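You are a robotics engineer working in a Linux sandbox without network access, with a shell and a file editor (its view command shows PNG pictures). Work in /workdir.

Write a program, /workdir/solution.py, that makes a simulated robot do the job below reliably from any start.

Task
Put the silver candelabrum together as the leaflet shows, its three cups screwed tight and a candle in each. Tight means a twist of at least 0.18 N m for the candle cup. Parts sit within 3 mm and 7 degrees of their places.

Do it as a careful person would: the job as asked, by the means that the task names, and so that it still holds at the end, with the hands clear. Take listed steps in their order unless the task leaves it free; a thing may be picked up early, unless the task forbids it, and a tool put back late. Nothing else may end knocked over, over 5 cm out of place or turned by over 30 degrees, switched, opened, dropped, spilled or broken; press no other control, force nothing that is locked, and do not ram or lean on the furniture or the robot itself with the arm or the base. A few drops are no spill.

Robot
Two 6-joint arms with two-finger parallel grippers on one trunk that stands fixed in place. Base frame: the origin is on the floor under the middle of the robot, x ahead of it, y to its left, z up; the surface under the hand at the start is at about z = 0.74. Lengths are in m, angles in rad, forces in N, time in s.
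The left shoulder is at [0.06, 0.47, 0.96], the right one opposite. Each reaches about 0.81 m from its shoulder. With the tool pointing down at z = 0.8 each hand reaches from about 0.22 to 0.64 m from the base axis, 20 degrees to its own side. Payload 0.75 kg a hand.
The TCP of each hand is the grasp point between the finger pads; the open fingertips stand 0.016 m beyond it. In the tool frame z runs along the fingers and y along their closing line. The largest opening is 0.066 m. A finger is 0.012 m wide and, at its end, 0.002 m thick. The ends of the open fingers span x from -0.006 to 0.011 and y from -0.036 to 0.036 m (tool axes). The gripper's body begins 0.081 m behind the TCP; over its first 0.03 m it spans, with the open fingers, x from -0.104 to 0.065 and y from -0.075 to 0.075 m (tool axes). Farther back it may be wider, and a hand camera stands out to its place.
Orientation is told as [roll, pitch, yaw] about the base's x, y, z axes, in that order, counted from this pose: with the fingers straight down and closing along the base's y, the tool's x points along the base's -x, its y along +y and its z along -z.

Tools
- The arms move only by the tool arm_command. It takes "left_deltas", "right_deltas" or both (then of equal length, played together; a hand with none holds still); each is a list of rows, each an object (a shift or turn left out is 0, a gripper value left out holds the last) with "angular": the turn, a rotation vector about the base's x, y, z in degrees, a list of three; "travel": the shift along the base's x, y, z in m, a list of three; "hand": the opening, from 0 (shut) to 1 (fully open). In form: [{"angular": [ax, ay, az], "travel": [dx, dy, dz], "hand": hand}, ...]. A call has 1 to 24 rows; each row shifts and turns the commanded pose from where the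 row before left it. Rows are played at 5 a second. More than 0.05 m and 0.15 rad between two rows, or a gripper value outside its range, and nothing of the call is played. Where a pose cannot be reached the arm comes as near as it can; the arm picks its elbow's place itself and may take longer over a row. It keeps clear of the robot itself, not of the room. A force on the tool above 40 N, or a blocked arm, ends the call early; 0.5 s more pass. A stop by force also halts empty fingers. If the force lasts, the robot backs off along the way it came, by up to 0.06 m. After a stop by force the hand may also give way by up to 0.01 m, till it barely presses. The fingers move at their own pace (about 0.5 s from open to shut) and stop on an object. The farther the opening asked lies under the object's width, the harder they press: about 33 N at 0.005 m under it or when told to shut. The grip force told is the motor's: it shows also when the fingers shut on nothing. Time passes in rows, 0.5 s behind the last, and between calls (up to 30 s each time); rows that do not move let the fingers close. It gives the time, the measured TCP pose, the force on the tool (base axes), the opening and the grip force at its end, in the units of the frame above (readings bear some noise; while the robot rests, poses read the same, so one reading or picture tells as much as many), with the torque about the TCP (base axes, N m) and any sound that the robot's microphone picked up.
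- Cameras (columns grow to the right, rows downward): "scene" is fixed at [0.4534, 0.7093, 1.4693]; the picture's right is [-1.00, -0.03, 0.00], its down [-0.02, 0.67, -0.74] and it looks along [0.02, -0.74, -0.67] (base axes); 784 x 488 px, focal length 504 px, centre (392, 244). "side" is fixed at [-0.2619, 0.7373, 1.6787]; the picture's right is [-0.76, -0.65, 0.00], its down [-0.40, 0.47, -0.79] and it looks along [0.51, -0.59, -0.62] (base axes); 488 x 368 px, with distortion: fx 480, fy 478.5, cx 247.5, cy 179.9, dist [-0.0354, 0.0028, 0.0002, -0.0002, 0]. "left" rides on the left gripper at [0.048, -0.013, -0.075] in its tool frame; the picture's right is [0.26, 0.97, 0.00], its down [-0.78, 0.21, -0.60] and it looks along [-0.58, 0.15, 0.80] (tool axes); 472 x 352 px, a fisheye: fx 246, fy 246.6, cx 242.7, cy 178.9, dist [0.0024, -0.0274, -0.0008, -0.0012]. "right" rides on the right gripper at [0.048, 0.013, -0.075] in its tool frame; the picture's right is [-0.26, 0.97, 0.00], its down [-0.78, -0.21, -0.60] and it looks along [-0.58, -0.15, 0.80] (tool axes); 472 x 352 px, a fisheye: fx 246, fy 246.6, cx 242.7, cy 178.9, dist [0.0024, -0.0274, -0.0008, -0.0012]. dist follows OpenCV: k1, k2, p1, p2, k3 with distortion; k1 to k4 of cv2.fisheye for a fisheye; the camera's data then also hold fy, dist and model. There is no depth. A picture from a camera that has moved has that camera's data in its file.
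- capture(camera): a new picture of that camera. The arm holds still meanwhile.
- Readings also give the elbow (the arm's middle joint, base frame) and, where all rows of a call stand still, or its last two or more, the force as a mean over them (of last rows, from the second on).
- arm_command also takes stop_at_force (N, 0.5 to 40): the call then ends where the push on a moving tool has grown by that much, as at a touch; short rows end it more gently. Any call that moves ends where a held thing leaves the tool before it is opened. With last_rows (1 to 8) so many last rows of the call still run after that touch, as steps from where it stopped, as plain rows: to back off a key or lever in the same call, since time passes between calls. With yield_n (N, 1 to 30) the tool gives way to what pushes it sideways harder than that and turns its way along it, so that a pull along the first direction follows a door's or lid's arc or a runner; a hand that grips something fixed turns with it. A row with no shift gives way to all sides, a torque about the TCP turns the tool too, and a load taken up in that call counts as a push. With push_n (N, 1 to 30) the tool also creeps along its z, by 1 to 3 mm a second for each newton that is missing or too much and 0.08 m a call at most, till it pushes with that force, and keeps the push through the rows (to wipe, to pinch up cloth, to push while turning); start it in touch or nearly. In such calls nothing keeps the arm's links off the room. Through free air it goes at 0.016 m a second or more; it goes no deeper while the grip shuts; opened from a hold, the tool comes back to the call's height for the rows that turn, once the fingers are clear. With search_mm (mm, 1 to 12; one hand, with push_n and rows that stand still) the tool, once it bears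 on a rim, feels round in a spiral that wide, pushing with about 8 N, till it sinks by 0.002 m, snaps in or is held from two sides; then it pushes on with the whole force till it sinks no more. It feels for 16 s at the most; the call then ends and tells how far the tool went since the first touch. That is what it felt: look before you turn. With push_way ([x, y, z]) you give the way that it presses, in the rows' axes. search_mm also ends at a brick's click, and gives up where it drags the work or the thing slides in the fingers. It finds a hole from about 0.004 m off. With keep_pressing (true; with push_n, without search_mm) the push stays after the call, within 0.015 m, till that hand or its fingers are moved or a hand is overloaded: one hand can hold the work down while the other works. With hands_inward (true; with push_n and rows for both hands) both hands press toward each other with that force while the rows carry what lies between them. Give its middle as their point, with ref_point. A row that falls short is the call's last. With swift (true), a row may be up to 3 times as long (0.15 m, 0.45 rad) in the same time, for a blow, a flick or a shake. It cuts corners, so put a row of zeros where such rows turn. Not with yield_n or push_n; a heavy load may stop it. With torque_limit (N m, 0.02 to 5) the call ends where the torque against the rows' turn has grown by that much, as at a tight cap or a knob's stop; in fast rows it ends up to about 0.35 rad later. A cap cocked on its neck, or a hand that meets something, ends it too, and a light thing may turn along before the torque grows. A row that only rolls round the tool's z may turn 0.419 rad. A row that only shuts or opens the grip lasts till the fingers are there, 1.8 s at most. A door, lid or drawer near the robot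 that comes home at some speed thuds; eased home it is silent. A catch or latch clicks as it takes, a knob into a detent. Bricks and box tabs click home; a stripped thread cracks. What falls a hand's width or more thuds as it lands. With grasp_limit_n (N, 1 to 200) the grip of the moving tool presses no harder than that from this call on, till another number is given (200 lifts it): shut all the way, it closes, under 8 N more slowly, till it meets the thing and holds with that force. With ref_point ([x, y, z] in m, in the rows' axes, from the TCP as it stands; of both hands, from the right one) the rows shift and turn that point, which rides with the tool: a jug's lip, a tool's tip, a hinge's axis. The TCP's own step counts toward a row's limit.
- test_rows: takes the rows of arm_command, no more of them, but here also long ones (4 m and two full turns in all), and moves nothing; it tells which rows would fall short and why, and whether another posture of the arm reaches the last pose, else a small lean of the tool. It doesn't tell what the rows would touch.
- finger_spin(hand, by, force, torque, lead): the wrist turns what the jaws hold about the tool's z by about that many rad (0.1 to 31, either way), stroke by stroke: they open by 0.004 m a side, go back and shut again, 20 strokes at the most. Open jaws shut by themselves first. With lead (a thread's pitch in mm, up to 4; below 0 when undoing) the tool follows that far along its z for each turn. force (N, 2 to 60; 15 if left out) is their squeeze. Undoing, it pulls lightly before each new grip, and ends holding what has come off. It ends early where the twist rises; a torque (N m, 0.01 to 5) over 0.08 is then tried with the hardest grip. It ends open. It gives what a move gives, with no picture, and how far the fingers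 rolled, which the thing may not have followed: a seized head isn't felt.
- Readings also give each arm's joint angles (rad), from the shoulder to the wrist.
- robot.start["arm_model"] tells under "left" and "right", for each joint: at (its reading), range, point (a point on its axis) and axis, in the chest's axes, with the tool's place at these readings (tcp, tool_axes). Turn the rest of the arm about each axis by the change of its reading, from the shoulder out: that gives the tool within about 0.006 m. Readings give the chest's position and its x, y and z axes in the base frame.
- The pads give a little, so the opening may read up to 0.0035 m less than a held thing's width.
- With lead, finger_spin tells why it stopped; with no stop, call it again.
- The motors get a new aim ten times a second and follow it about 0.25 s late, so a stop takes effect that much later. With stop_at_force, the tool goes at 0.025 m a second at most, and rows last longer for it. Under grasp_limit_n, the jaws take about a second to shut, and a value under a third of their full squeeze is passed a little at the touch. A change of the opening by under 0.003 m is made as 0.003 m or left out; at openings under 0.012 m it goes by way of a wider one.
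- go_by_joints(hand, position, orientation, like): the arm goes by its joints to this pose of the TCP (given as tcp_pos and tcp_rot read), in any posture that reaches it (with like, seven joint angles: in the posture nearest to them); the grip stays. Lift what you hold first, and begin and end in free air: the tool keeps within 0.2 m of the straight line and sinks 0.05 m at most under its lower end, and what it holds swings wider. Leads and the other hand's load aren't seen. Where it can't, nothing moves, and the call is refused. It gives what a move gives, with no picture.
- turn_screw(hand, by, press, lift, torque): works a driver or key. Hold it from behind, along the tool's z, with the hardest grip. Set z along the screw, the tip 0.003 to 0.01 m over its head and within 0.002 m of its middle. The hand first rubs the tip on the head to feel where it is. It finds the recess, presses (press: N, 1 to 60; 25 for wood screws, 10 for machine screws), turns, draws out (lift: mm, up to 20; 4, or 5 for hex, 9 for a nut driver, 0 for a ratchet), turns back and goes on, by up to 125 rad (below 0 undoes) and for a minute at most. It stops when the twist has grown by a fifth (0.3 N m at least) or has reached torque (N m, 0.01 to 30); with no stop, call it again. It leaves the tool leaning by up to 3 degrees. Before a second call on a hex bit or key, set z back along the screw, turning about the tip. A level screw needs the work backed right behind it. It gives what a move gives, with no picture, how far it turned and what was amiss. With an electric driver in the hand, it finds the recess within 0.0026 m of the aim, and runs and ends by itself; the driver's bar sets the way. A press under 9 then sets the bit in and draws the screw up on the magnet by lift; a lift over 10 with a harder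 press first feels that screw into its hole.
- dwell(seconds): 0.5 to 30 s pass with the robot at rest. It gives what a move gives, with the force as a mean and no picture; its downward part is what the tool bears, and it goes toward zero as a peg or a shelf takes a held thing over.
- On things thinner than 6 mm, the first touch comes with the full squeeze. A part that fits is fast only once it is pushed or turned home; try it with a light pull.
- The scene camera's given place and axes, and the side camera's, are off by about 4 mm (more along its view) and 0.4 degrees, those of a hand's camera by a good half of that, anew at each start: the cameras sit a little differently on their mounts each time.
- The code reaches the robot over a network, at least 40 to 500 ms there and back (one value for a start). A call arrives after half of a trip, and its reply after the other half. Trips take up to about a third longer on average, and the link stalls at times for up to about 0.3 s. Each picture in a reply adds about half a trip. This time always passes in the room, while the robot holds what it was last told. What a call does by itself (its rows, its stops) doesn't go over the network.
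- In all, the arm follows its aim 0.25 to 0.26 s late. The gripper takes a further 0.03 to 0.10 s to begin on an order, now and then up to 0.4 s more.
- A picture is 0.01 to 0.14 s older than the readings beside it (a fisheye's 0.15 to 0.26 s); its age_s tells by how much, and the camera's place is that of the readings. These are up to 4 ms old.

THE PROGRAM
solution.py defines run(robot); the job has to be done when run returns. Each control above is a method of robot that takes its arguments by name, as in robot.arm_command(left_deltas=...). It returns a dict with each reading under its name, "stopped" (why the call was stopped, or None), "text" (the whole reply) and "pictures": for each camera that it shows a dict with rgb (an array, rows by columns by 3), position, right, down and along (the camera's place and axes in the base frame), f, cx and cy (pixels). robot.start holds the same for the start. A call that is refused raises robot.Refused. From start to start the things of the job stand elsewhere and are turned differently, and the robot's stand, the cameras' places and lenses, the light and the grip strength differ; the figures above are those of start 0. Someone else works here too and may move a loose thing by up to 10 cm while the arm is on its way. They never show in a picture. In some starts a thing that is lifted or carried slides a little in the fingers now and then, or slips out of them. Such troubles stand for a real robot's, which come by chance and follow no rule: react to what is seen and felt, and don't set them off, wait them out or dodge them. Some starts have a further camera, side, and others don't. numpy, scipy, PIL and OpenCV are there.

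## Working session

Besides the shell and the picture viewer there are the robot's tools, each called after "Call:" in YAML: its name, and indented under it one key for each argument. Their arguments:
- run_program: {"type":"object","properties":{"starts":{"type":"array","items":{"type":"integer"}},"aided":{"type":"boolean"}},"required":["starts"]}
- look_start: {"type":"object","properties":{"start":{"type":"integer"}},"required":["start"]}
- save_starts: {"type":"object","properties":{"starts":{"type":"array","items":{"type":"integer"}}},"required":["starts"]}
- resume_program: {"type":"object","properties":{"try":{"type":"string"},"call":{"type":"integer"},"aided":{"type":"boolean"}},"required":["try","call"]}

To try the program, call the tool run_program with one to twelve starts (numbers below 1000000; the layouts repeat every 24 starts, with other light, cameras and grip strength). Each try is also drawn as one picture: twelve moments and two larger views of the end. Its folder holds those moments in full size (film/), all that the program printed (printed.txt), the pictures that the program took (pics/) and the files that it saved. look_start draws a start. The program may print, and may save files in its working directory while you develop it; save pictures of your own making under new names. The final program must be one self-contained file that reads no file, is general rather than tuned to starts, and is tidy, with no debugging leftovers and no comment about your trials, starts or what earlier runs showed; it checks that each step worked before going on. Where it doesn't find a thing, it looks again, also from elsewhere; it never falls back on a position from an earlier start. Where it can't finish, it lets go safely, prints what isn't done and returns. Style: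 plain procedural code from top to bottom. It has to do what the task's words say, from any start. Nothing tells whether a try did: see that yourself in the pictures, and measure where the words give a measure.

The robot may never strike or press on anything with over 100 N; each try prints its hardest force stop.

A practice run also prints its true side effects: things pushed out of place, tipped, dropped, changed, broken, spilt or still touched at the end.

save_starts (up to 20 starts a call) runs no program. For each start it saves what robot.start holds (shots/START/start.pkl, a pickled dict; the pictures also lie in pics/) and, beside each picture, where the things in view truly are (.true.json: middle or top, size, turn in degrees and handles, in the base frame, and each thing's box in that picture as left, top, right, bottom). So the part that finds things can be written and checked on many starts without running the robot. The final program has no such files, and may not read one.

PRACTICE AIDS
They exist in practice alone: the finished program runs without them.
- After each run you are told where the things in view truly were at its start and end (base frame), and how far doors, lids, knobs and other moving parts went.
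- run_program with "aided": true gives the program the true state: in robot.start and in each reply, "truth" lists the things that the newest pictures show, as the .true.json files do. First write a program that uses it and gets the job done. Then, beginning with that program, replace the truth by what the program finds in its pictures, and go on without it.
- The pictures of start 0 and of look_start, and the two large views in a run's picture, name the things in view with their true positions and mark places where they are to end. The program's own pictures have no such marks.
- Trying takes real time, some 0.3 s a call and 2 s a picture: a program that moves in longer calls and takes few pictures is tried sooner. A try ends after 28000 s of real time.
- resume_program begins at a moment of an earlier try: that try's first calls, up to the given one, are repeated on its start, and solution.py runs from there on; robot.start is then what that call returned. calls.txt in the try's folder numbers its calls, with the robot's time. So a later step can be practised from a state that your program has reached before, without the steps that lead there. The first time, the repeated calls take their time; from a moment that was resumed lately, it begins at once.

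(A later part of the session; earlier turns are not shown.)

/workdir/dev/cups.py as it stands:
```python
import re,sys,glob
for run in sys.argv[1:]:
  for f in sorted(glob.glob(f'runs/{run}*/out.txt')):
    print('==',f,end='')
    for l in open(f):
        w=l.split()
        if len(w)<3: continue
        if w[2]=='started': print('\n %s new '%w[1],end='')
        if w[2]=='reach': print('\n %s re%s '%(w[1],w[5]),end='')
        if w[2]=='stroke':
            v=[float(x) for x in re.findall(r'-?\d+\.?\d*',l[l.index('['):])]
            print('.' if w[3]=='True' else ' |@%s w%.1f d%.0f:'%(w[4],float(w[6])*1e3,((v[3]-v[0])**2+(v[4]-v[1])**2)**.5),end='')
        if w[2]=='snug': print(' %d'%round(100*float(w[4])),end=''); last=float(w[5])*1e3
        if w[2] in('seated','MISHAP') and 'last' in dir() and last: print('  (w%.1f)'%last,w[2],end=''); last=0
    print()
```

Call:
run_program:
  starts: [93,94,87,77,82,85]

```text
start 93: the program ran to its end; ended at 1773 s after 1029 calls; force stops 0; side effects: none; picture: runs/032_start93/film.png
truly, at the start (base frame, m): candelabrum foot middle [0.581, 0.08, 0.822], turned 92.0 degrees; reel collar middle [0.494, 0.198, 0.748], turned 156.0 degrees; fluted stem middle [0.36, 0.53, 0.764], turned -126.0 degrees; gilt knop middle [0.309, 0.447, 0.749], turned -22.0 degrees; silver branch middle [0.573, 0.441, 0.753], turned -49.0 degrees; plain riser middle [0.482, 0.008, 0.753], turned -35.0 degrees; drip pan middle [0.406, -0.024, 0.745], turned -124.0 degrees; gilt nozzle middle [0.336, 0.256, 0.751], turned 155.0 degrees; red candle middle [0.509, -0.258, 0.779], turned -108.0 degrees; drip pan middle [0.32, 0.133, 0.745], turned -113.0 degrees; gilt nozzle middle [0.437, -0.229, 0.751],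 turned -119.0 degrees; red candle middle [0.56, -0.14, 0.779], turned -36.0 degrees; drip pan middle [0.613, -0.306, 0.745], turned 38.0 degrees; gilt nozzle middle [0.326, -0.322, 0.751], turned 86.0 degrees; red candle middle [0.5, -0.111, 0.779], turned 35.0 degrees; candle cup middle [0.445, 0.128, 0.758], turned -62.0 degrees
truly, at the end (base frame, m): candelabrum foot middle [0.374, -0.064, 0.822], turned 57.0 degrees; reel collar middle [0.374, -0.063, 0.774], turned 178.0 degrees; fluted stem middle [0.374, -0.064, 0.806], turned 7.0 degrees; gilt knop middle [0.375, -0.064, 0.839], turned 127.0 degrees; silver branch middle [0.375, -0.064, 0.856], turned -89.0 degrees; plain riser middle [0.374, -0.064, 0.879], turned 33.0 degrees; drip pan middle [0.376, -0.163, 0.875], turned 126.0 degrees; gilt nozzle middle [0.373, 0.035, 0.903], turned 10.0 degrees; red candle middle [0.374, -0.064, 0.946], turned -153.0 degrees; drip pan middle [0.373, 0.036, 0.875], turned 17.0 degrees; gilt nozzle middle [0.377, -0.163, 0.903], turned -72.0 degrees; red candle middle [0.373, 0.035, 0.924], turned -7.0 degrees; drip pan middle [0.374, -0.064, 0.897], turned 17.0 degrees; gilt nozzle middle [0.374, -0.064, 0.925], turned -120.0 degrees; red candle middle [0.377, -0.163, 0.924], turned 125.0 degrees; candle cup middle [0.373, 0.036, 0.89], turned -50.0 degrees

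start 94: the program ran to its end; ended at 3038 s after 1431 calls; force stops 0; side effects: none; picture: runs/032_start94/film.png
truly, at the start (base frame, m): candelabrum foot middle [0.426, 0.196, 0.822], turned -7.0 degrees; reel collar middle [0.274, 0.128, 0.748], turned 134.0 degrees; fluted stem middle [0.682, 0.228, 0.764], turned 86.0 degrees; gilt knop middle [0.453, 0.36, 0.749], turned -162.0 degrees; silver branch middle [0.505, 0.109, 0.753], turned 88.0 degrees; plain riser middle [0.484, 0.085, 0.753], turned 31.0 degrees; drip pan middle [0.455, -0.122, 0.745], turned -67.0 degrees; gilt nozzle middle [0.618, -0.053, 0.751], turned -89.0 degrees; red candle middle [0.437, 0.057, 0.779], turned 171.0 degrees; drip pan middle [0.359, -0.193, 0.745], turned 135.0 degrees; gilt nozzle middle [0.616, 0.028, 0.751], turned -105.0 degrees; red candle middle [0.521, -0.033, 0.779], turned -86.0 degrees; drip pan middle [0.335, -0.284, 0.745], turned -179.0 degrees; gilt nozzle middle [0.527, -0.086, 0.751], turned 86.0 degrees; red candle middle [0.749, -0.269, 0.779], turned -28.0 degrees; candle cup middle [0.369, -0.031, 0.758], turned -111.0 degrees
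truly, at the end (base frame, m): candelabrum foot middle [0.353, -0.051, 0.822], turned -8.0 degrees; reel collar middle [0.352, -0.05, 0.774], turned -170.0 degrees; fluted stem middle [0.353, -0.05, 0.806], turned 19.0 degrees; gilt knop middle [0.353, -0.051, 0.839], turned 14.0 degrees; silver branch middle [0.353, -0.051, 0.856], turned -76.0 degrees; plain riser middle [0.353, -0.05, 0.879], turned 32.0 degrees; drip pan middle [0.329, 0.046, 0.875], turned 13.0 degrees; gilt nozzle middle [0.352, -0.051, 0.925], turned -115.0 degrees; red candle middle [0.524, -0.494, 0.779], turned -129.0 degrees; drip pan middle [0.376, -0.147, 0.875], turned 138.0 degrees; gilt nozzle middle [0.616, 0.028, 0.751], turned -105.0 degrees; red candle middle [0.521, -0.033, 0.779], turned -86.0 degrees; drip pan middle [0.353, -0.051, 0.897], turned 105.0 degrees; gilt nozzle middle [0.527, -0.086, 0.751], turned 86.0 degrees; red candle middle [0.749, -0.269, 0.779], turned -28.0 degrees; candle cup middle [0.376, -0.148, 0.89], turned 95.0 degrees
Starting over: the cup isn't on its thread
Starting over: the nozzle isn't to be seen on its seat
Starting over: a nozzle is missing or out of reach
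Starting over: a nozzle is missing or out of reach
Starting over: a nozzle is missing or out of reach
CRASH

start 87: the program ran to its end; ended at 2139 s after 1132 calls; force stops 0; side effects: cand cup2 is still touched; picture: runs/032_start87/film.png
truly, at the start (base frame, m): candelabrum foot middle [0.453, -0.035, 0.822], turned 14.0 degrees; reel collar middle [0.462, 0.137, 0.748], turned 42.0 degrees; fluted stem middle [0.309, 0.371, 0.764], turned 85.0 degrees; gilt knop middle [0.535, 0.119, 0.749], turned -130.0 degrees; silver branch middle [0.623, 0.365, 0.753], turned 76.0 degrees; plain riser middle [0.399, 0.126, 0.753], turned -34.0 degrees; drip pan middle [0.318, -0.129, 0.745], turned 167.0 degrees; gilt nozzle middle [0.443, -0.206, 0.751], turned -89.0 degrees; red candle middle [0.494, -0.378, 0.779], turned -178.0 degrees; drip pan middle [0.437, -0.284, 0.745], turned 174.0 degrees; gilt nozzle middle [0.535, -0.148, 0.751], turned 88.0 degrees; red candle middle [0.658, 0.026, 0.779], turned -98.0 degrees; drip pan middle [0.654, -0.169, 0.745], turned -166.0 degrees; gilt nozzle middle [0.51, -0.286, 0.751], turned -125.0 degrees; red candle middle [0.607, -0.101, 0.779], turned 125.0 degrees; candle cup middle [0.586, 0.021, 0.758], turned 26.0 degrees
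truly, at the end (base frame, m): candelabrum foot middle [0.364, -0.088, 0.822], turned -22.0 degrees; reel collar middle [0.365, -0.088, 0.774], turned 35.0 degrees; fluted stem middle [0.365, -0.088, 0.806], turned 157.0 degrees; gilt knop middle [0.365, -0.088, 0.839], turned -162.0 degrees; silver branch middle [0.365, -0.088, 0.856], turned 136.0 degrees; plain riser middle [0.364, -0.088, 0.879], turned -21.0 degrees; drip pan middle [0.365, -0.088, 0.897], turned -20.0 degrees; gilt nozzle middle [0.594, -0.423, 0.751], turned 31.0 degrees; red candle middle [0.494, -0.378, 0.779], turned -178.0 degrees; drip pan middle [0.293, -0.019, 0.875], turned -118.0 degrees; gilt nozzle middle [0.535, -0.151, 0.751], turned 88.0 degrees; red candle middle [0.658, 0.026, 0.779], turned -98.0 degrees; drip pan middle [0.437, -0.157, 0.867], turned 53.0 degrees; gilt nozzle middle [0.51, -0.286, 0.751], turned -125.0 degrees; red candle middle [0.607, -0.101, 0.779], turned 125.0 degrees; candle cup middle [0.364, -0.088, 0.912], turned -74.0 degrees
Starting over: stopped in row 6 (right hand): the held thing left the tool; the commanded pose is now the measured one
Starting over: stopped in row 5 (right hand): the held thing left the tool; the commanded pose is now the measured one
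Starting over: the pan isn't to be seen on its seat
Starting over: the pan isn't to be seen on its seat
Starting over: the place for the cup isn't where it was
CRASH

start 77: the program ran to its end; ended at 1977 s after 1165 calls; force stops 0; side effects: none; picture: runs/032_start77/film.png
truly, at the start (base frame, m): candelabrum foot middle [0.493, 0.052, 0.822], turned 87.0 degrees; reel collar middle [0.582, 0.169, 0.748], turned -36.0 degrees; fluted stem middle [0.61, 0.072, 0.764], turned -1.0 degrees; gilt knop middle [0.503, 0.218, 0.749], turned 179.0 degrees; silver branch middle [0.52, 0.319, 0.753], turned -157.0 degrees; plain riser middle [0.357, 0.096, 0.753], turned 8.0 degrees; drip pan middle [0.338, -0.2, 0.745], turned 100.0 degrees; gilt nozzle middle [0.41, -0.164, 0.751], turned -81.0 degrees; red candle middle [0.378, -0.055, 0.779], turned -8.0 degrees; drip pan middle [0.482, -0.239, 0.745], turned -97.0 degrees; gilt nozzle middle [0.312, 0.035, 0.751], turned 51.0 degrees; red candle middle [0.382, -0.009, 0.779], turned 26.0 degrees; drip pan middle [0.567, -0.122, 0.745], turned 31.0 degrees; gilt nozzle middle [0.678, -0.191, 0.751], turned 178.0 degrees; red candle middle [0.758, -0.219, 0.779], turned 47.0 degrees; candle cup middle [0.444, -0.068, 0.758], turned 20.0 degrees
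truly, at the end (base frame, m): candelabrum foot middle [0.364, -0.067, 0.822], turned 91.0 degrees; reel collar middle [0.364, -0.068, 0.774], turned -144.0 degrees; fluted stem middle [0.364, -0.068, 0.806], turned -16.0 degrees; gilt knop middle [0.364, -0.067, 0.839], turned 43.0 degrees; silver branch middle [0.364, -0.067, 0.856], turned 137.0 degrees; plain riser middle [0.363, -0.067, 0.879], turned 53.0 degrees; drip pan middle [0.437, -0.134, 0.875], turned 39.0 degrees; gilt nozzle middle [0.29, 0.001, 0.903], turned 31.0 degrees; red candle middle [0.438, -0.135, 0.924], turned 143.0 degrees; drip pan middle [0.363, -0.067, 0.897], turned 108.0 degrees; gilt nozzle middle [0.438, -0.135, 0.903], turned 159.0 degrees; red candle middle [0.364, -0.067, 0.946], turned 87.0 degrees; drip pan middle [0.291, 0.001, 0.875], turned -33.0 degrees; gilt nozzle middle [0.364, -0.067, 0.925], turned -110.0 degrees; red candle middle [0.29, 0.001, 0.924], turned 48.0 degrees; candle cup middle [0.29, 0.001, 0.89], turned -119.0 degrees
Starting over: the nozzle has turned too far in the fingers

start 82: the program ran to its end; ended at 1728 s after 898 calls; force stops 0; side effects: none; picture: runs/032_start82/film.png
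truly, at the start (base frame, m): candelabrum foot middle [0.488, 0.082, 0.822], turned 6.0 degrees; reel collar middle [0.561, 0.187, 0.748], turned 93.0 degrees; fluted stem middle [0.319, 0.055, 0.764], turned 143.0 degrees; gilt knop middle [0.363, 0.186, 0.749], turned 145.0 degrees; silver branch middle [0.597, 0.3, 0.753], turned -24.0 degrees; plain riser middle [0.627, -0.049, 0.753], turned -173.0 degrees; drip pan middle [0.425, -0.05, 0.745], turned -131.0 degrees; gilt nozzle middle [0.457, -0.38, 0.751], turned -89.0 degrees; red candle middle [0.712, -0.356, 0.779], turned 96.0 degrees; drip pan middle [0.502, -0.14, 0.745], turned -131.0 degrees; gilt nozzle middle [0.638, -0.11, 0.751], turned -132.0 degrees; red candle middle [0.704, -0.251, 0.779], turned 24.0 degrees; drip pan middle [0.398, -0.179, 0.745], turned 178.0 degrees; gilt nozzle middle [0.515, -0.234, 0.751], turned 4.0 degrees; red candle middle [0.432, -0.311, 0.779], turned 49.0 degrees; candle cup middle [0.318, -0.148, 0.758], turned -53.0 degrees
truly, at the end (base frame, m): candelabrum foot middle [0.369, -0.042, 0.822], turned -14.0 degrees; reel collar middle [0.369, -0.041, 0.774], turned 45.0 degrees; fluted stem middle [0.369, -0.041, 0.806], turned 98.0 degrees; gilt knop middle [0.369, -0.041, 0.839], turned 52.0 degrees; silver branch middle [0.369, -0.041, 0.856], turned 78.0 degrees; plain riser middle [0.369, -0.041, 0.879], turned 172.0 degrees; drip pan middle [0.389, 0.056, 0.875], turned -164.0 degrees; gilt nozzle middle [0.369, -0.041, 0.925], turned -165.0 degrees; red candle middle [0.389, 0.056, 0.924], turned 63.0 degrees; drip pan middle [0.368, -0.041, 0.897], turned -74.0 degrees; gilt nozzle middle [0.389, 0.056, 0.903], turned -133.0 degrees; red candle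 middle [0.369, -0.04, 0.946], turned 101.0 degrees; drip pan middle [0.349, -0.138, 0.875], turned -65.0 degrees; gilt nozzle middle [0.348, -0.139, 0.903], turned -25.0 degrees; red candle middle [0.348, -0.139, 0.924], turned -11.0 degrees; candle cup middle [0.369, -0.042, 0.912], turned 75.0 degrees

start 85: the program ran to its end; ended at 1878 s after 1042 calls; force stops 0; side effects: none; picture: runs/032_start85/film.png
truly, at the start (base frame, m): candelabrum foot middle [0.368, -0.098, 0.822], turned 94.0 degrees; reel collar middle [0.306, 0.209, 0.748], turned -35.0 degrees; fluted stem middle [0.627, 0.128, 0.764], turned -30.0 degrees; gilt knop middle [0.513, 0.345, 0.749], turned -151.0 degrees; silver branch middle [0.423, 0.055, 0.753], turned 143.0 degrees; plain riser middle [0.432, 0.388, 0.753], turned -97.0 degrees; drip pan middle [0.494, -0.492, 0.745], turned -137.0 degrees; gilt nozzle middle [0.621, 0.03, 0.751], turned 103.0 degrees; red candle middle [0.516, -0.131, 0.779], turned -109.0 degrees; drip pan middle [0.459, -0.223, 0.745], turned -145.0 degrees; gilt nozzle middle [0.395, -0.44, 0.751], turned 130.0 degrees; red candle middle [0.639, -0.124, 0.779], turned 21.0 degrees; drip pan middle [0.367, -0.334, 0.745], turned -150.0 degrees; gilt nozzle middle [0.649, -0.4, 0.751], turned 88.0 degrees; red candle middle [0.718, -0.418, 0.779], turned 18.0 degrees; candle cup middle [0.336, -0.221, 0.758], turned -94.0 degrees
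truly, at the end (base frame, m): candelabrum foot middle [0.366, -0.1, 0.822], turned 95.0 degrees; reel collar middle [0.366, -0.099, 0.774], turned 70.0 degrees; fluted stem middle [0.366, -0.099, 0.806], turned -24.0 degrees; gilt knop middle [0.366, -0.1, 0.839], turned -106.0 degrees; silver branch middle [0.366, -0.1, 0.856], turned 164.0 degrees; plain riser middle [0.366, -0.1, 0.879], turned 99.0 degrees; drip pan middle [0.271, -0.071, 0.875], turned -3.0 degrees; gilt nozzle middle [0.27, -0.072, 0.903], turned 101.0 degrees; red candle middle [0.463, -0.128, 0.924], turned -141.0 degrees; drip pan middle [0.462, -0.128, 0.875], turned -43.0 degrees; gilt nozzle middle [0.366, -0.1, 0.925], turned 81.0 degrees; red candle middle [0.271, -0.071, 0.924], turned -23.0 degrees; drip pan middle [0.366, -0.1, 0.897], turned 162.0 degrees; gilt nozzle middle [0.462, -0.128, 0.903], turned 162.0 degrees; red candle middle [0.367, -0.099, 0.946], turned 138.0 degrees; candle cup middle [0.462, -0.128, 0.89], turned -1.0 degrees
Starting over: the cup isn't where it was
Starting over: the stem isn't where it was
```

```bash
cd /workdir && cat dev/mis.sh && bash dev/mis.sh 032_start87 14 200 | head -150
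```

```text
#!/bin/bash
# mis.sh RUN [lines before]: what led to each mishap
grep -v "CKPT\|^ *File\|^    [a-z~^r]\|^ *[~^]\|^$" /workdir/runs/$1/out.txt | grep -B${2:-8} -A1 MISHAP | grep -v MISHAP | cut -c1-${3:-120}
 252.7  126    slid to [362.5 -79.9 740.4] [1.6 0.2 0.4] 0.66
 252.7  126 take nozzle [ 439.6 -205.   739.3] right ('full', 20) 0.2
 264.3  129    there [ 0.9  0.2 -0.2] 0.91
 268.5  132    down [-0.2  0.5 -0.3]
 270.2  133    gripped 0.0386 33.0
 272.3  134 set down nozzle [ 590. -420.  740.]
 278.5  137    hold [-0.1  0.4  0.3] -0.1 0.54
 282.8  140    down [ 0.7 -0.4 -0.3]
 287.0  143 take cup [629.1 -45.9 739.2] right ('tips', 55) 8.0
 298.8  145    there [-0.1  1.5  0.1] 0.48
 303.3  148    down [ 0.2 -0.4 -0.2]
 304.5  149    gripped 0.0325 32.7
 306.5  150 set down cup [ 340. -250.  740.]
 309.3  151 right 24 {} stopped in row 6 (right hand): the held thing left the tool; the commanded pose is now the measured one []
RuntimeError: stopped in row 6 (right hand): the held thing left the tool; the commanded pose is now the measured one
 432.0  224 found [('knop', [531.5, 120.7], 1.0, 0.8), ('collar', [458.8, 139.3], 1.0, 0.76), ('cup', [581.6, 24.1], 1.0, 0.79), ('cup', [540.8, -500.2], 1.0, 0.79), ('riser', [396.0, 128.2], 1.0, 0.7
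 432.0  224 site [361.8 -80.2 740. ] 315.0 right
 432.0  224 take cup [ 569.9 -103.7  756.9] right ('lying', -50) 4.2
 469.0  227    there [ 0.4  0.1 -0.2] 0.44
 474.1  231    down [0.5 0.5 0.9]
 475.3  232    gripped 0.0322 32.8
 477.3  233 set down cup [ 500. -550.  742.]
 479.5  234 right 24 {} stopped in row 5 (right hand): the held thing left the tool; the commanded pose is now the measured one []
RuntimeError: stopped in row 5 (right hand): the held thing left the tool; the commanded pose is now the measured one
--
1108.7  576    feel 0.014602367960199841 [ 2.2  3.2 -8.7]
1108.7  576    tap [-1.8  0. ]
1116.9  582    feel 0.014602367960199841 [ 2.9  2.1 -9.1]
1116.9  582    tap [1.8 0. ]
1125.6  588    feel 0.014602367960199841 [ 2.6  1.7 -9.6]
1125.6  588    tap [-0.9  1.6]
1134.0  594    feel 0.014602367960199841 [  3.7   0.5 -12.3]
1134.0  594    tap [ 0.9 -1.6]
1142.8  600    feel 0.014602367960199841 [  2.5   1.  -14. ]
1142.8  600    tap [0.9 1.6]
1151.8  606    feel 0.014602367960199841 [  1.7   0.9 -16.2]
1152.6  607    slid -0.9 0.0 [ 1.2 -1.1]
1155.8  610    seated [-7.1  3.   5.6] 0.07
1161.8  614    seated [ 0.8 -6.6  1.2] 0.09
RuntimeError: the pan isn't to be seen on its seat
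--
1330.3  695 set down cup [ 450. -480.  740.]
1340.0  698    hold [-0.9  0.3 -0.1] 0.2 0.44
1344.0  701    down [ 0.6 -0.2 -0.9]
1348.2  704 take pan [ 456.6 -128.1  739.2] right ('full', 45) 1.3
1360.4  706    there [ 0.3  0.6 -0.1] 0.31
1367.0  712    down [ 0.5  0.2 -0. ]
1368.7  713    gripped 0.0502 33.2
1381.1  720    hold [-0.1  0.2  0.3] -3.3 0.28
1381.1  720    sight (-3, 3) seat [-0.4 -0.3  0.2] 0.45
1388.7  727    down [-0.3 -0.5 -0. ]
1395.3  732    feel 0.014688549212241025 [  0.5   0.2 -18.3]
1396.3  733    slid -2.7 0.0 [-1.  -0.8]
1399.8  736    seated [ 1.7 -6.5 -9.9] 0.23
1406.2  740    seated [-1.1 -5.9 -8.6] 0.19
RuntimeError: the pan isn't to be seen on its seat
--
2067.2 1090    heading [-6.3 -9.3] 0.37
2067.2 1090 reach for cup 0 right
2081.3 1097    cup [-0.6  0.7  0.6] 0.57
2086.9 1101    down [-0.1  0.4 -1.7]
2091.6 1104    turned [ -9. 135.  35.] 0.05
2104.9 1114    seated [-3.1 -5.3  0.9] 0.69
2110.1 1118    pans [0.48 0.25 0.06]
2110.1 1118    heading [-44.4 -44.4] 0.41
2110.1 1118 take cup [ 342.7 -249.5  739.7] right ('full', 0) 0.6
2118.0 1120    there [ 0.7  1.1 -0.1] 0.67
2122.6 1123    down [ 0.2  0.4 -0.9]
2123.8 1124    gripped 0.0323 33.3
2138.4 1132    hold [-0.2  0.3  0.1] 0.6 0.5
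2138.4 1132    sight (-3, 3) pan [ 1.4  1.5 -0.1] 0.2
RuntimeError: the place for the cup isn't where it was
```

```bash
cd /workdir && bash dev/mis.sh 032_start94 14 200 | head -100; python3 dev/cups.py 032
```

```text
1012.9  466    there [ 0.4  0.3 -0.1] 0.65
1018.2  469    down [0.6 0.  0.3]
1019.6  470    gripped 0.0317 31.4
1034.7  477    hold [0.2 0.1 0.2] 0.3 0.48
1034.7  477    sight (-3, 3) pan [-0.4 -0.2 -0.5] 0.45
1043.5  483    down [ 0.1 -0.2 -1.3]
1046.4  485    rim [-0.9 -0.4 -4.5]
1053.8  490    feel 0.005632861249089238 [ 0.4 -0.2 -5.6]
1053.8  490    tap [-1.8  0. ]
1062.3  496    feel 0.005632861249089238 [-0.9 -0.4 -5.4]
1062.3  496    tap [1.8 0. ]
1070.9  502    feel 0.005632861249089238 [ 0.2 -0.7 -9.5]
1080.0  504    started [ 2.8 -3.8 -5. ] 0.06 0.0287
1101.9  515    stroke True 2.79 0.04 0.0314 [ 0.4 -0.5  0.3] [ 2.4 -0.6 -3.5]
RuntimeError: the cup isn't on its thread
--
2021.5  986    feel 0.0085 [ 2.  -0.7 -8.2]
2021.5  986    tap [-0.9 -1.6]
2030.2  992    feel 0.0036 [ 2.7  0.8 -6.9]
2032.3  993    feel 0.0085 [ 4.2  1.1 -8.1]
2032.3  993    tap [-3.4  0. ]
2041.3  999    feel 0.0036 [ 1.5  0.5 -5.8]
2043.4 1000    feel 0.0085 [ 3.6  0.1 -8. ]
2043.4 1000    tap [3.4 0. ]
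2050.2 1004    feel 0.0036 [ 0.8  0.4 -8.1]
2051.9 1005    feel 0.0085 [  1.2  -0.  -11.6]
2053.2 1006    slid 4.4 -0.0 [ 1.7 -0.2]
2055.9 1007    pressed 2.1
2059.7 1010    seated [ 0.5 -3.4  0.4] 0.19
2067.1 1014    seated [ 3.9 -2.2 -0.4] 0.24
RuntimeError: the nozzle isn't to be seen on its seat
2213.0 1087    pans [0.34 0.25 0.11]
2213.0 1087 found [('candle', [520.7, -500.5], 1.0, 0.81), ('candle', [748.4, -276.9], 1.0, 0.85), ('candle', [521.1, -39.7], 1.0, 0.79), ('nozzle', [527.0, -92.0], 1.0, 0.78), ('nozzle', [617.3, 21.1
2213.0 1087    seated [ 2.6 -3.3  0.3] 0.33
2376.4 1155    pans [0.32 0.21 0.12]
2376.4 1155 found [('candle', [748.6, -276.8], 1.0, 0.85), ('nozzle', [526.8, -91.9], 1.0, 0.79), ('candle', [520.9, -500.8], 1.0, 0.78), ('candle', [521.1, -39.6], 1.0, 0.77), ('nozzle', [617.2, 21.2
2376.4 1155    seated [ 1.7  0.3 -0.2] 0.32
RuntimeError: a nozzle is missing or out of reach
2543.9 1225    pans [0.31 0.24 0.12]
2543.9 1225 found [('candle', [521.1, -500.4], 1.0, 0.81), ('candle', [747.6, -277.0], 1.0, 0.84), ('nozzle', [527.1, -91.9], 1.0, 0.78), ('candle', [521.3, -39.9], 1.0, 0.71), ('nozzle', [616.9, 21.0
2706.6 1293    pans [0.31 0.21 0.13]
2706.6 1293 found [('candle', [521.0, -500.5], 1.0, 0.81), ('nozzle', [527.0, -92.0], 1.0, 0.79), ('candle', [747.6, -276.9], 1.0, 0.83), ('candle', [521.3, -39.6], 1.0, 0.72), ('nozzle', [617.1, 21.1
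RuntimeError: a nozzle is missing or out of reach
2874.0 1363    pans [0.3  0.23 0.11]
2874.0 1363 found [('nozzle', [526.8, -91.9], 1.0, 0.82), ('candle', [521.1, -500.5], 1.0, 0.81), ('candle', [748.1, -277.1], 1.0, 0.84), ('candle', [521.1, -39.8], 1.0, 0.79), ('nozzle', [617.2, 21.1
3037.9 1431    pans [0.3  0.2  0.12]
3037.9 1431 found [('candle', [521.2, -500.7], 1.0, 0.79), ('nozzle', [526.9, -91.8], 1.0, 0.77), ('candle', [521.0, -39.8], 1.0, 0.79), ('candle', [748.3, -276.9], 1.0, 0.76), ('nozzle', [617.1, 20.9
RuntimeError: a nozzle is missing or out of reach
== runs/032_start77/out.txt
 530 new ..... |@1.46 w31.8 d0: 24 23 30 27 33  (w31.8) seated
 653 new ..... |@2.37 w31.8 d2: 36 40  (w31.8) seated
 769 new ..... |@1.86 w31.5 d3: 30 34  (w31.5) seated
== runs/032_start82/out.txt
 442 new ..... |@2.23 w31.6 d1: 28 27 27 29 34  (w31.6) seated
 553 new ..... |@1.83 w32.3 d2: 35 46  (w32.3) seated
 657 new ..... |@2.46 w31.6 d1: 31 36  (w31.6) seated
== runs/032_start85/out.txt
 580 new ..... |@1.69 w31.9 d1: 28 28 29 32  (w31.5) seated
 695 new ..... |@1.96 w31.5 d3: 43 46  (w31.5) seated
 793 new ..... |@1.95 w32.3 d0: 43 38  (w32.7) seated
== runs/032_start87/out.txt
 1002 new ..... |@1.34 w31.7 d1: 14 20 16 18 21 21 26 32 35  (w31.7) seated
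 1090 re0 
== runs/032_start93/out.txt
 499 new ..... |@1.96 w31.8 d2: 15 22 21 21 24 26 28 27 29 35  (w31.8) seated
 622 new ..... |@2.18 w31.4 d1: 39 42  (w31.4) seated
 735 new ..... |@2.16 w31.8 d1: 43 51  (w31.8) seated
== runs/032_start94/out.txt
 504 new .
 645 new ..... |@2.56 w31.4 d1: 26 31 31  (w31.4) seated
 753 new ..... |@2.23 w32.3 d2: 38 37  (w32.3) seated
 868 new ..... |@2.06 w31.7 d2: 48 58  (w31.7) seated
```

```bash
cd /workdir && grep -v "CKPT\|^ *File\|^    [a-z~^r]\|^ *[~^]\|^$" runs/032_start94/out.txt | awk '$2>=880' | cut -c1-420 | head -90
```

```text
RuntimeError: the cup isn't on its thread
1834.6  885    stroke True 2.78 0.0 0.0317 [ 0.6 -0.2  0.1] [-1.5  1.1 -0.2]
1852.8  893    stroke True 2.81 0.01 0.0317 [ 0.9 -0.2  0.8] [-1.2  1.1  0.6]
1869.8  901    stroke True 2.8 0.03 0.0317 [ 1.2 -0.9  0.2] [ 0.6 -0.2 -1.2]
1884.5  908    stroke True 2.79 0.01 0.0314 [ 1.5 -1.7 -0.2] [-2.1  1.  -0.7]
1893.0  914    between [-4.2 -3.1  0.1] 0.37
1908.9  918 right 23 {'torque_limit': 0.09} stopped in row 19 (right hand): the torque grew by the amount asked; the commanded pose is now the measured one []
1908.9  918    stroke False 2.06 -0.4 0.0317 [ 0.  -0.9  0.9] [ 0.3 -2.6  1. ]
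1910.0  919      snug 2.058 0.48 0.0317 [ 376.2 -155.5  904. ]
1911.0  920      snug 2.118 0.58 0.0317 [ 375.9 -155.2  903.9]
1919.5  927    seated [-6.7 -0.4 -0.3] 0.7
1921.3  928 take nozzle [618.6 -60.2 739.5] right ('full', 35) 3.6
1930.0  931    there [ 0.4  0.5 -0.4] 0.7
1937.6  936    down [-0.3 -0.1 -2.2]
1939.1  937    gripped 0.0383 31.8
1956.3  945    hold [-2.1 -0.1 -0.9] -0.1 0.5
1956.3  945    sight (-3, 3) cup [3.6 2.2 0.7] 0.73
1966.0  952    down [-0.3 -0.5 -1.5]
1971.1  955    feel 0.0036 [ 0.5  0.5 -5. ]
1973.2  956    feel 0.0085 [ 3.3  0.2 -7.2]
1973.2  956    tap [-1.8  0. ]
1981.7  962    feel 0.0036 [ 0.7  1.1 -5.6]
1983.8  963    feel 0.0085 [ 2.3  0.7 -6.1]
1983.8  963    tap [1.8 0. ]
1992.7  969    feel 0.0036 [-0.8 -0.  -6.1]
1994.6  970    feel 0.0085 [ 1.1  0.6 -8. ]
1994.6  970    tap [-0.9  1.6]
2000.1  973    feel 0.0036 [ 1.  -0.7 -6.1]
2002.2  974    feel 0.0085 [ 2.9 -0.9 -7.1]
2002.2  974    tap [ 0.9 -1.6]
2010.8  980    feel 0.0036 [ 1.3 -0.2 -6.1]
2013.0  981    feel 0.0085 [ 2.1  1.2 -7.2]
2013.0  981    tap [0.9 1.6]
2019.6  985    feel 0.0036 [ 0.2 -0.9 -7. ]
2021.5  986    feel 0.0085 [ 2.  -0.7 -8.2]
2021.5  986    tap [-0.9 -1.6]
2030.2  992    feel 0.0036 [ 2.7  0.8 -6.9]
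2032.3  993    feel 0.0085 [ 4.2  1.1 -8.1]
2032.3  993    tap [-3.4  0. ]
2041.3  999    feel 0.0036 [ 1.5  0.5 -5.8]
2043.4 1000    feel 0.0085 [ 3.6  0.1 -8. ]
2043.4 1000    tap [3.4 0. ]
2050.2 1004    feel 0.0036 [ 0.8  0.4 -8.1]
2051.9 1005    feel 0.0085 [  1.2  -0.  -11.6]
2053.2 1006    slid 4.4 -0.0 [ 1.7 -0.2]
2055.9 1007    pressed 2.1
2059.7 1010    seated [ 0.5 -3.4  0.4] 0.19
2067.1 1014    seated [ 3.9 -2.2 -0.4] 0.24
2067.1 1014 MISHAP Traceback (most recent call last):
RuntimeError: the nozzle isn't to be seen on its seat
2213.0 1087    pans [0.34 0.25 0.11]
2213.0 1087 found [('candle', [520.7, -500.5], 1.0, 0.81), ('candle', [748.4, -276.9], 1.0, 0.85), ('candle', [521.1, -39.7], 1.0, 0.79), ('nozzle', [527.0, -92.0], 1.0, 0.78), ('nozzle', [617.3, 21.1], 1.0, 0.64), ('foot', [353.8, -56.6], 1.0, 0.41)]
2213.0 1087    seated [ 2.6 -3.3  0.3] 0.33
2376.4 1155    pans [0.32 0.21 0.12]
2376.4 1155 found [('candle', [748.6, -276.8], 1.0, 0.85), ('nozzle', [526.8, -91.9], 1.0, 0.79), ('candle', [520.9, -500.8], 1.0, 0.78), ('candle', [521.1, -39.6], 1.0, 0.77), ('nozzle', [617.2, 21.2], 1.0, 0.65), ('nozzle', [243.5, -3.2], 0.23, 0.4), ('foot', [353.8, -56.8], 1.0, 0.46)]
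2376.4 1155    seated [ 1.7  0.3 -0.2] 0.32
2376.4 1155 MISHAP Traceback (most recent call last):
RuntimeError: a nozzle is missing or out of reach
2543.9 1225    pans [0.31 0.24 0.12]
2543.9 1225 found [('candle', [521.1, -500.4], 1.0, 0.81), ('candle', [747.6, -277.0], 1.0, 0.84), ('nozzle', [527.1, -91.9], 1.0, 0.78), ('candle', [521.3, -39.9], 1.0, 0.71), ('nozzle', [616.9, 21.0], 1.0, 0.66), ('foot', [353.6, -56.2], 1.0, 0.45)]
2706.6 1293    pans [0.31 0.21 0.13]
2706.6 1293 found [('candle', [521.0, -500.5], 1.0, 0.81), ('nozzle', [527.0, -92.0], 1.0, 0.79), ('candle', [747.6, -276.9], 1.0, 0.83), ('candle', [521.3, -39.6], 1.0, 0.72), ('nozzle', [617.1, 21.1], 1.0, 0.64), ('nozzle', [243.7, -1.3], 0.22, 0.4), ('foot', [353.4, -56.2], 1.0, 0.49)]
2706.6 1293 MISHAP Traceback (most recent call last):
RuntimeError: a nozzle is missing or out of reach
2874.0 1363    pans [0.3  0.23 0.11]
2874.0 1363 found [('nozzle', [526.8, -91.9], 1.0, 0.82), ('candle', [521.1, -500.5], 1.0, 0.81), ('candle', [748.1, -277.1], 1.0, 0.84), ('candle', [521.1, -39.8], 1.0, 0.79), ('nozzle', [617.2, 21.1], 1.0, 0.62), ('foot', [353.5, -56.0], 1.0, 0.44)]
3037.9 1431    pans [0.3  0.2  0.12]
3037.9 1431 found [('candle', [521.2, -500.7], 1.0, 0.79), ('nozzle', [526.9, -91.8], 1.0, 0.77), ('candle', [521.0, -39.8], 1.0, 0.79), ('candle', [748.3, -276.9], 1.0, 0.76), ('nozzle', [617.1, 20.9], 1.0, 0.65), ('nozzle', [244.1, -12.3], 0.19, 0.39), ('foot', [353.5, -55.9], 1.0, 0.48)]
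3037.9 1431 MISHAP Traceback (most recent call last):
RuntimeError: a nozzle is missing or out of reach
3037.9 1431 Traceback (most recent call last):
RuntimeError: a nozzle is missing or out of reach
During handling of the above exception, another exception occurred:
3037.9 1431 END 11 {0, 1, 2} cpu 374
```

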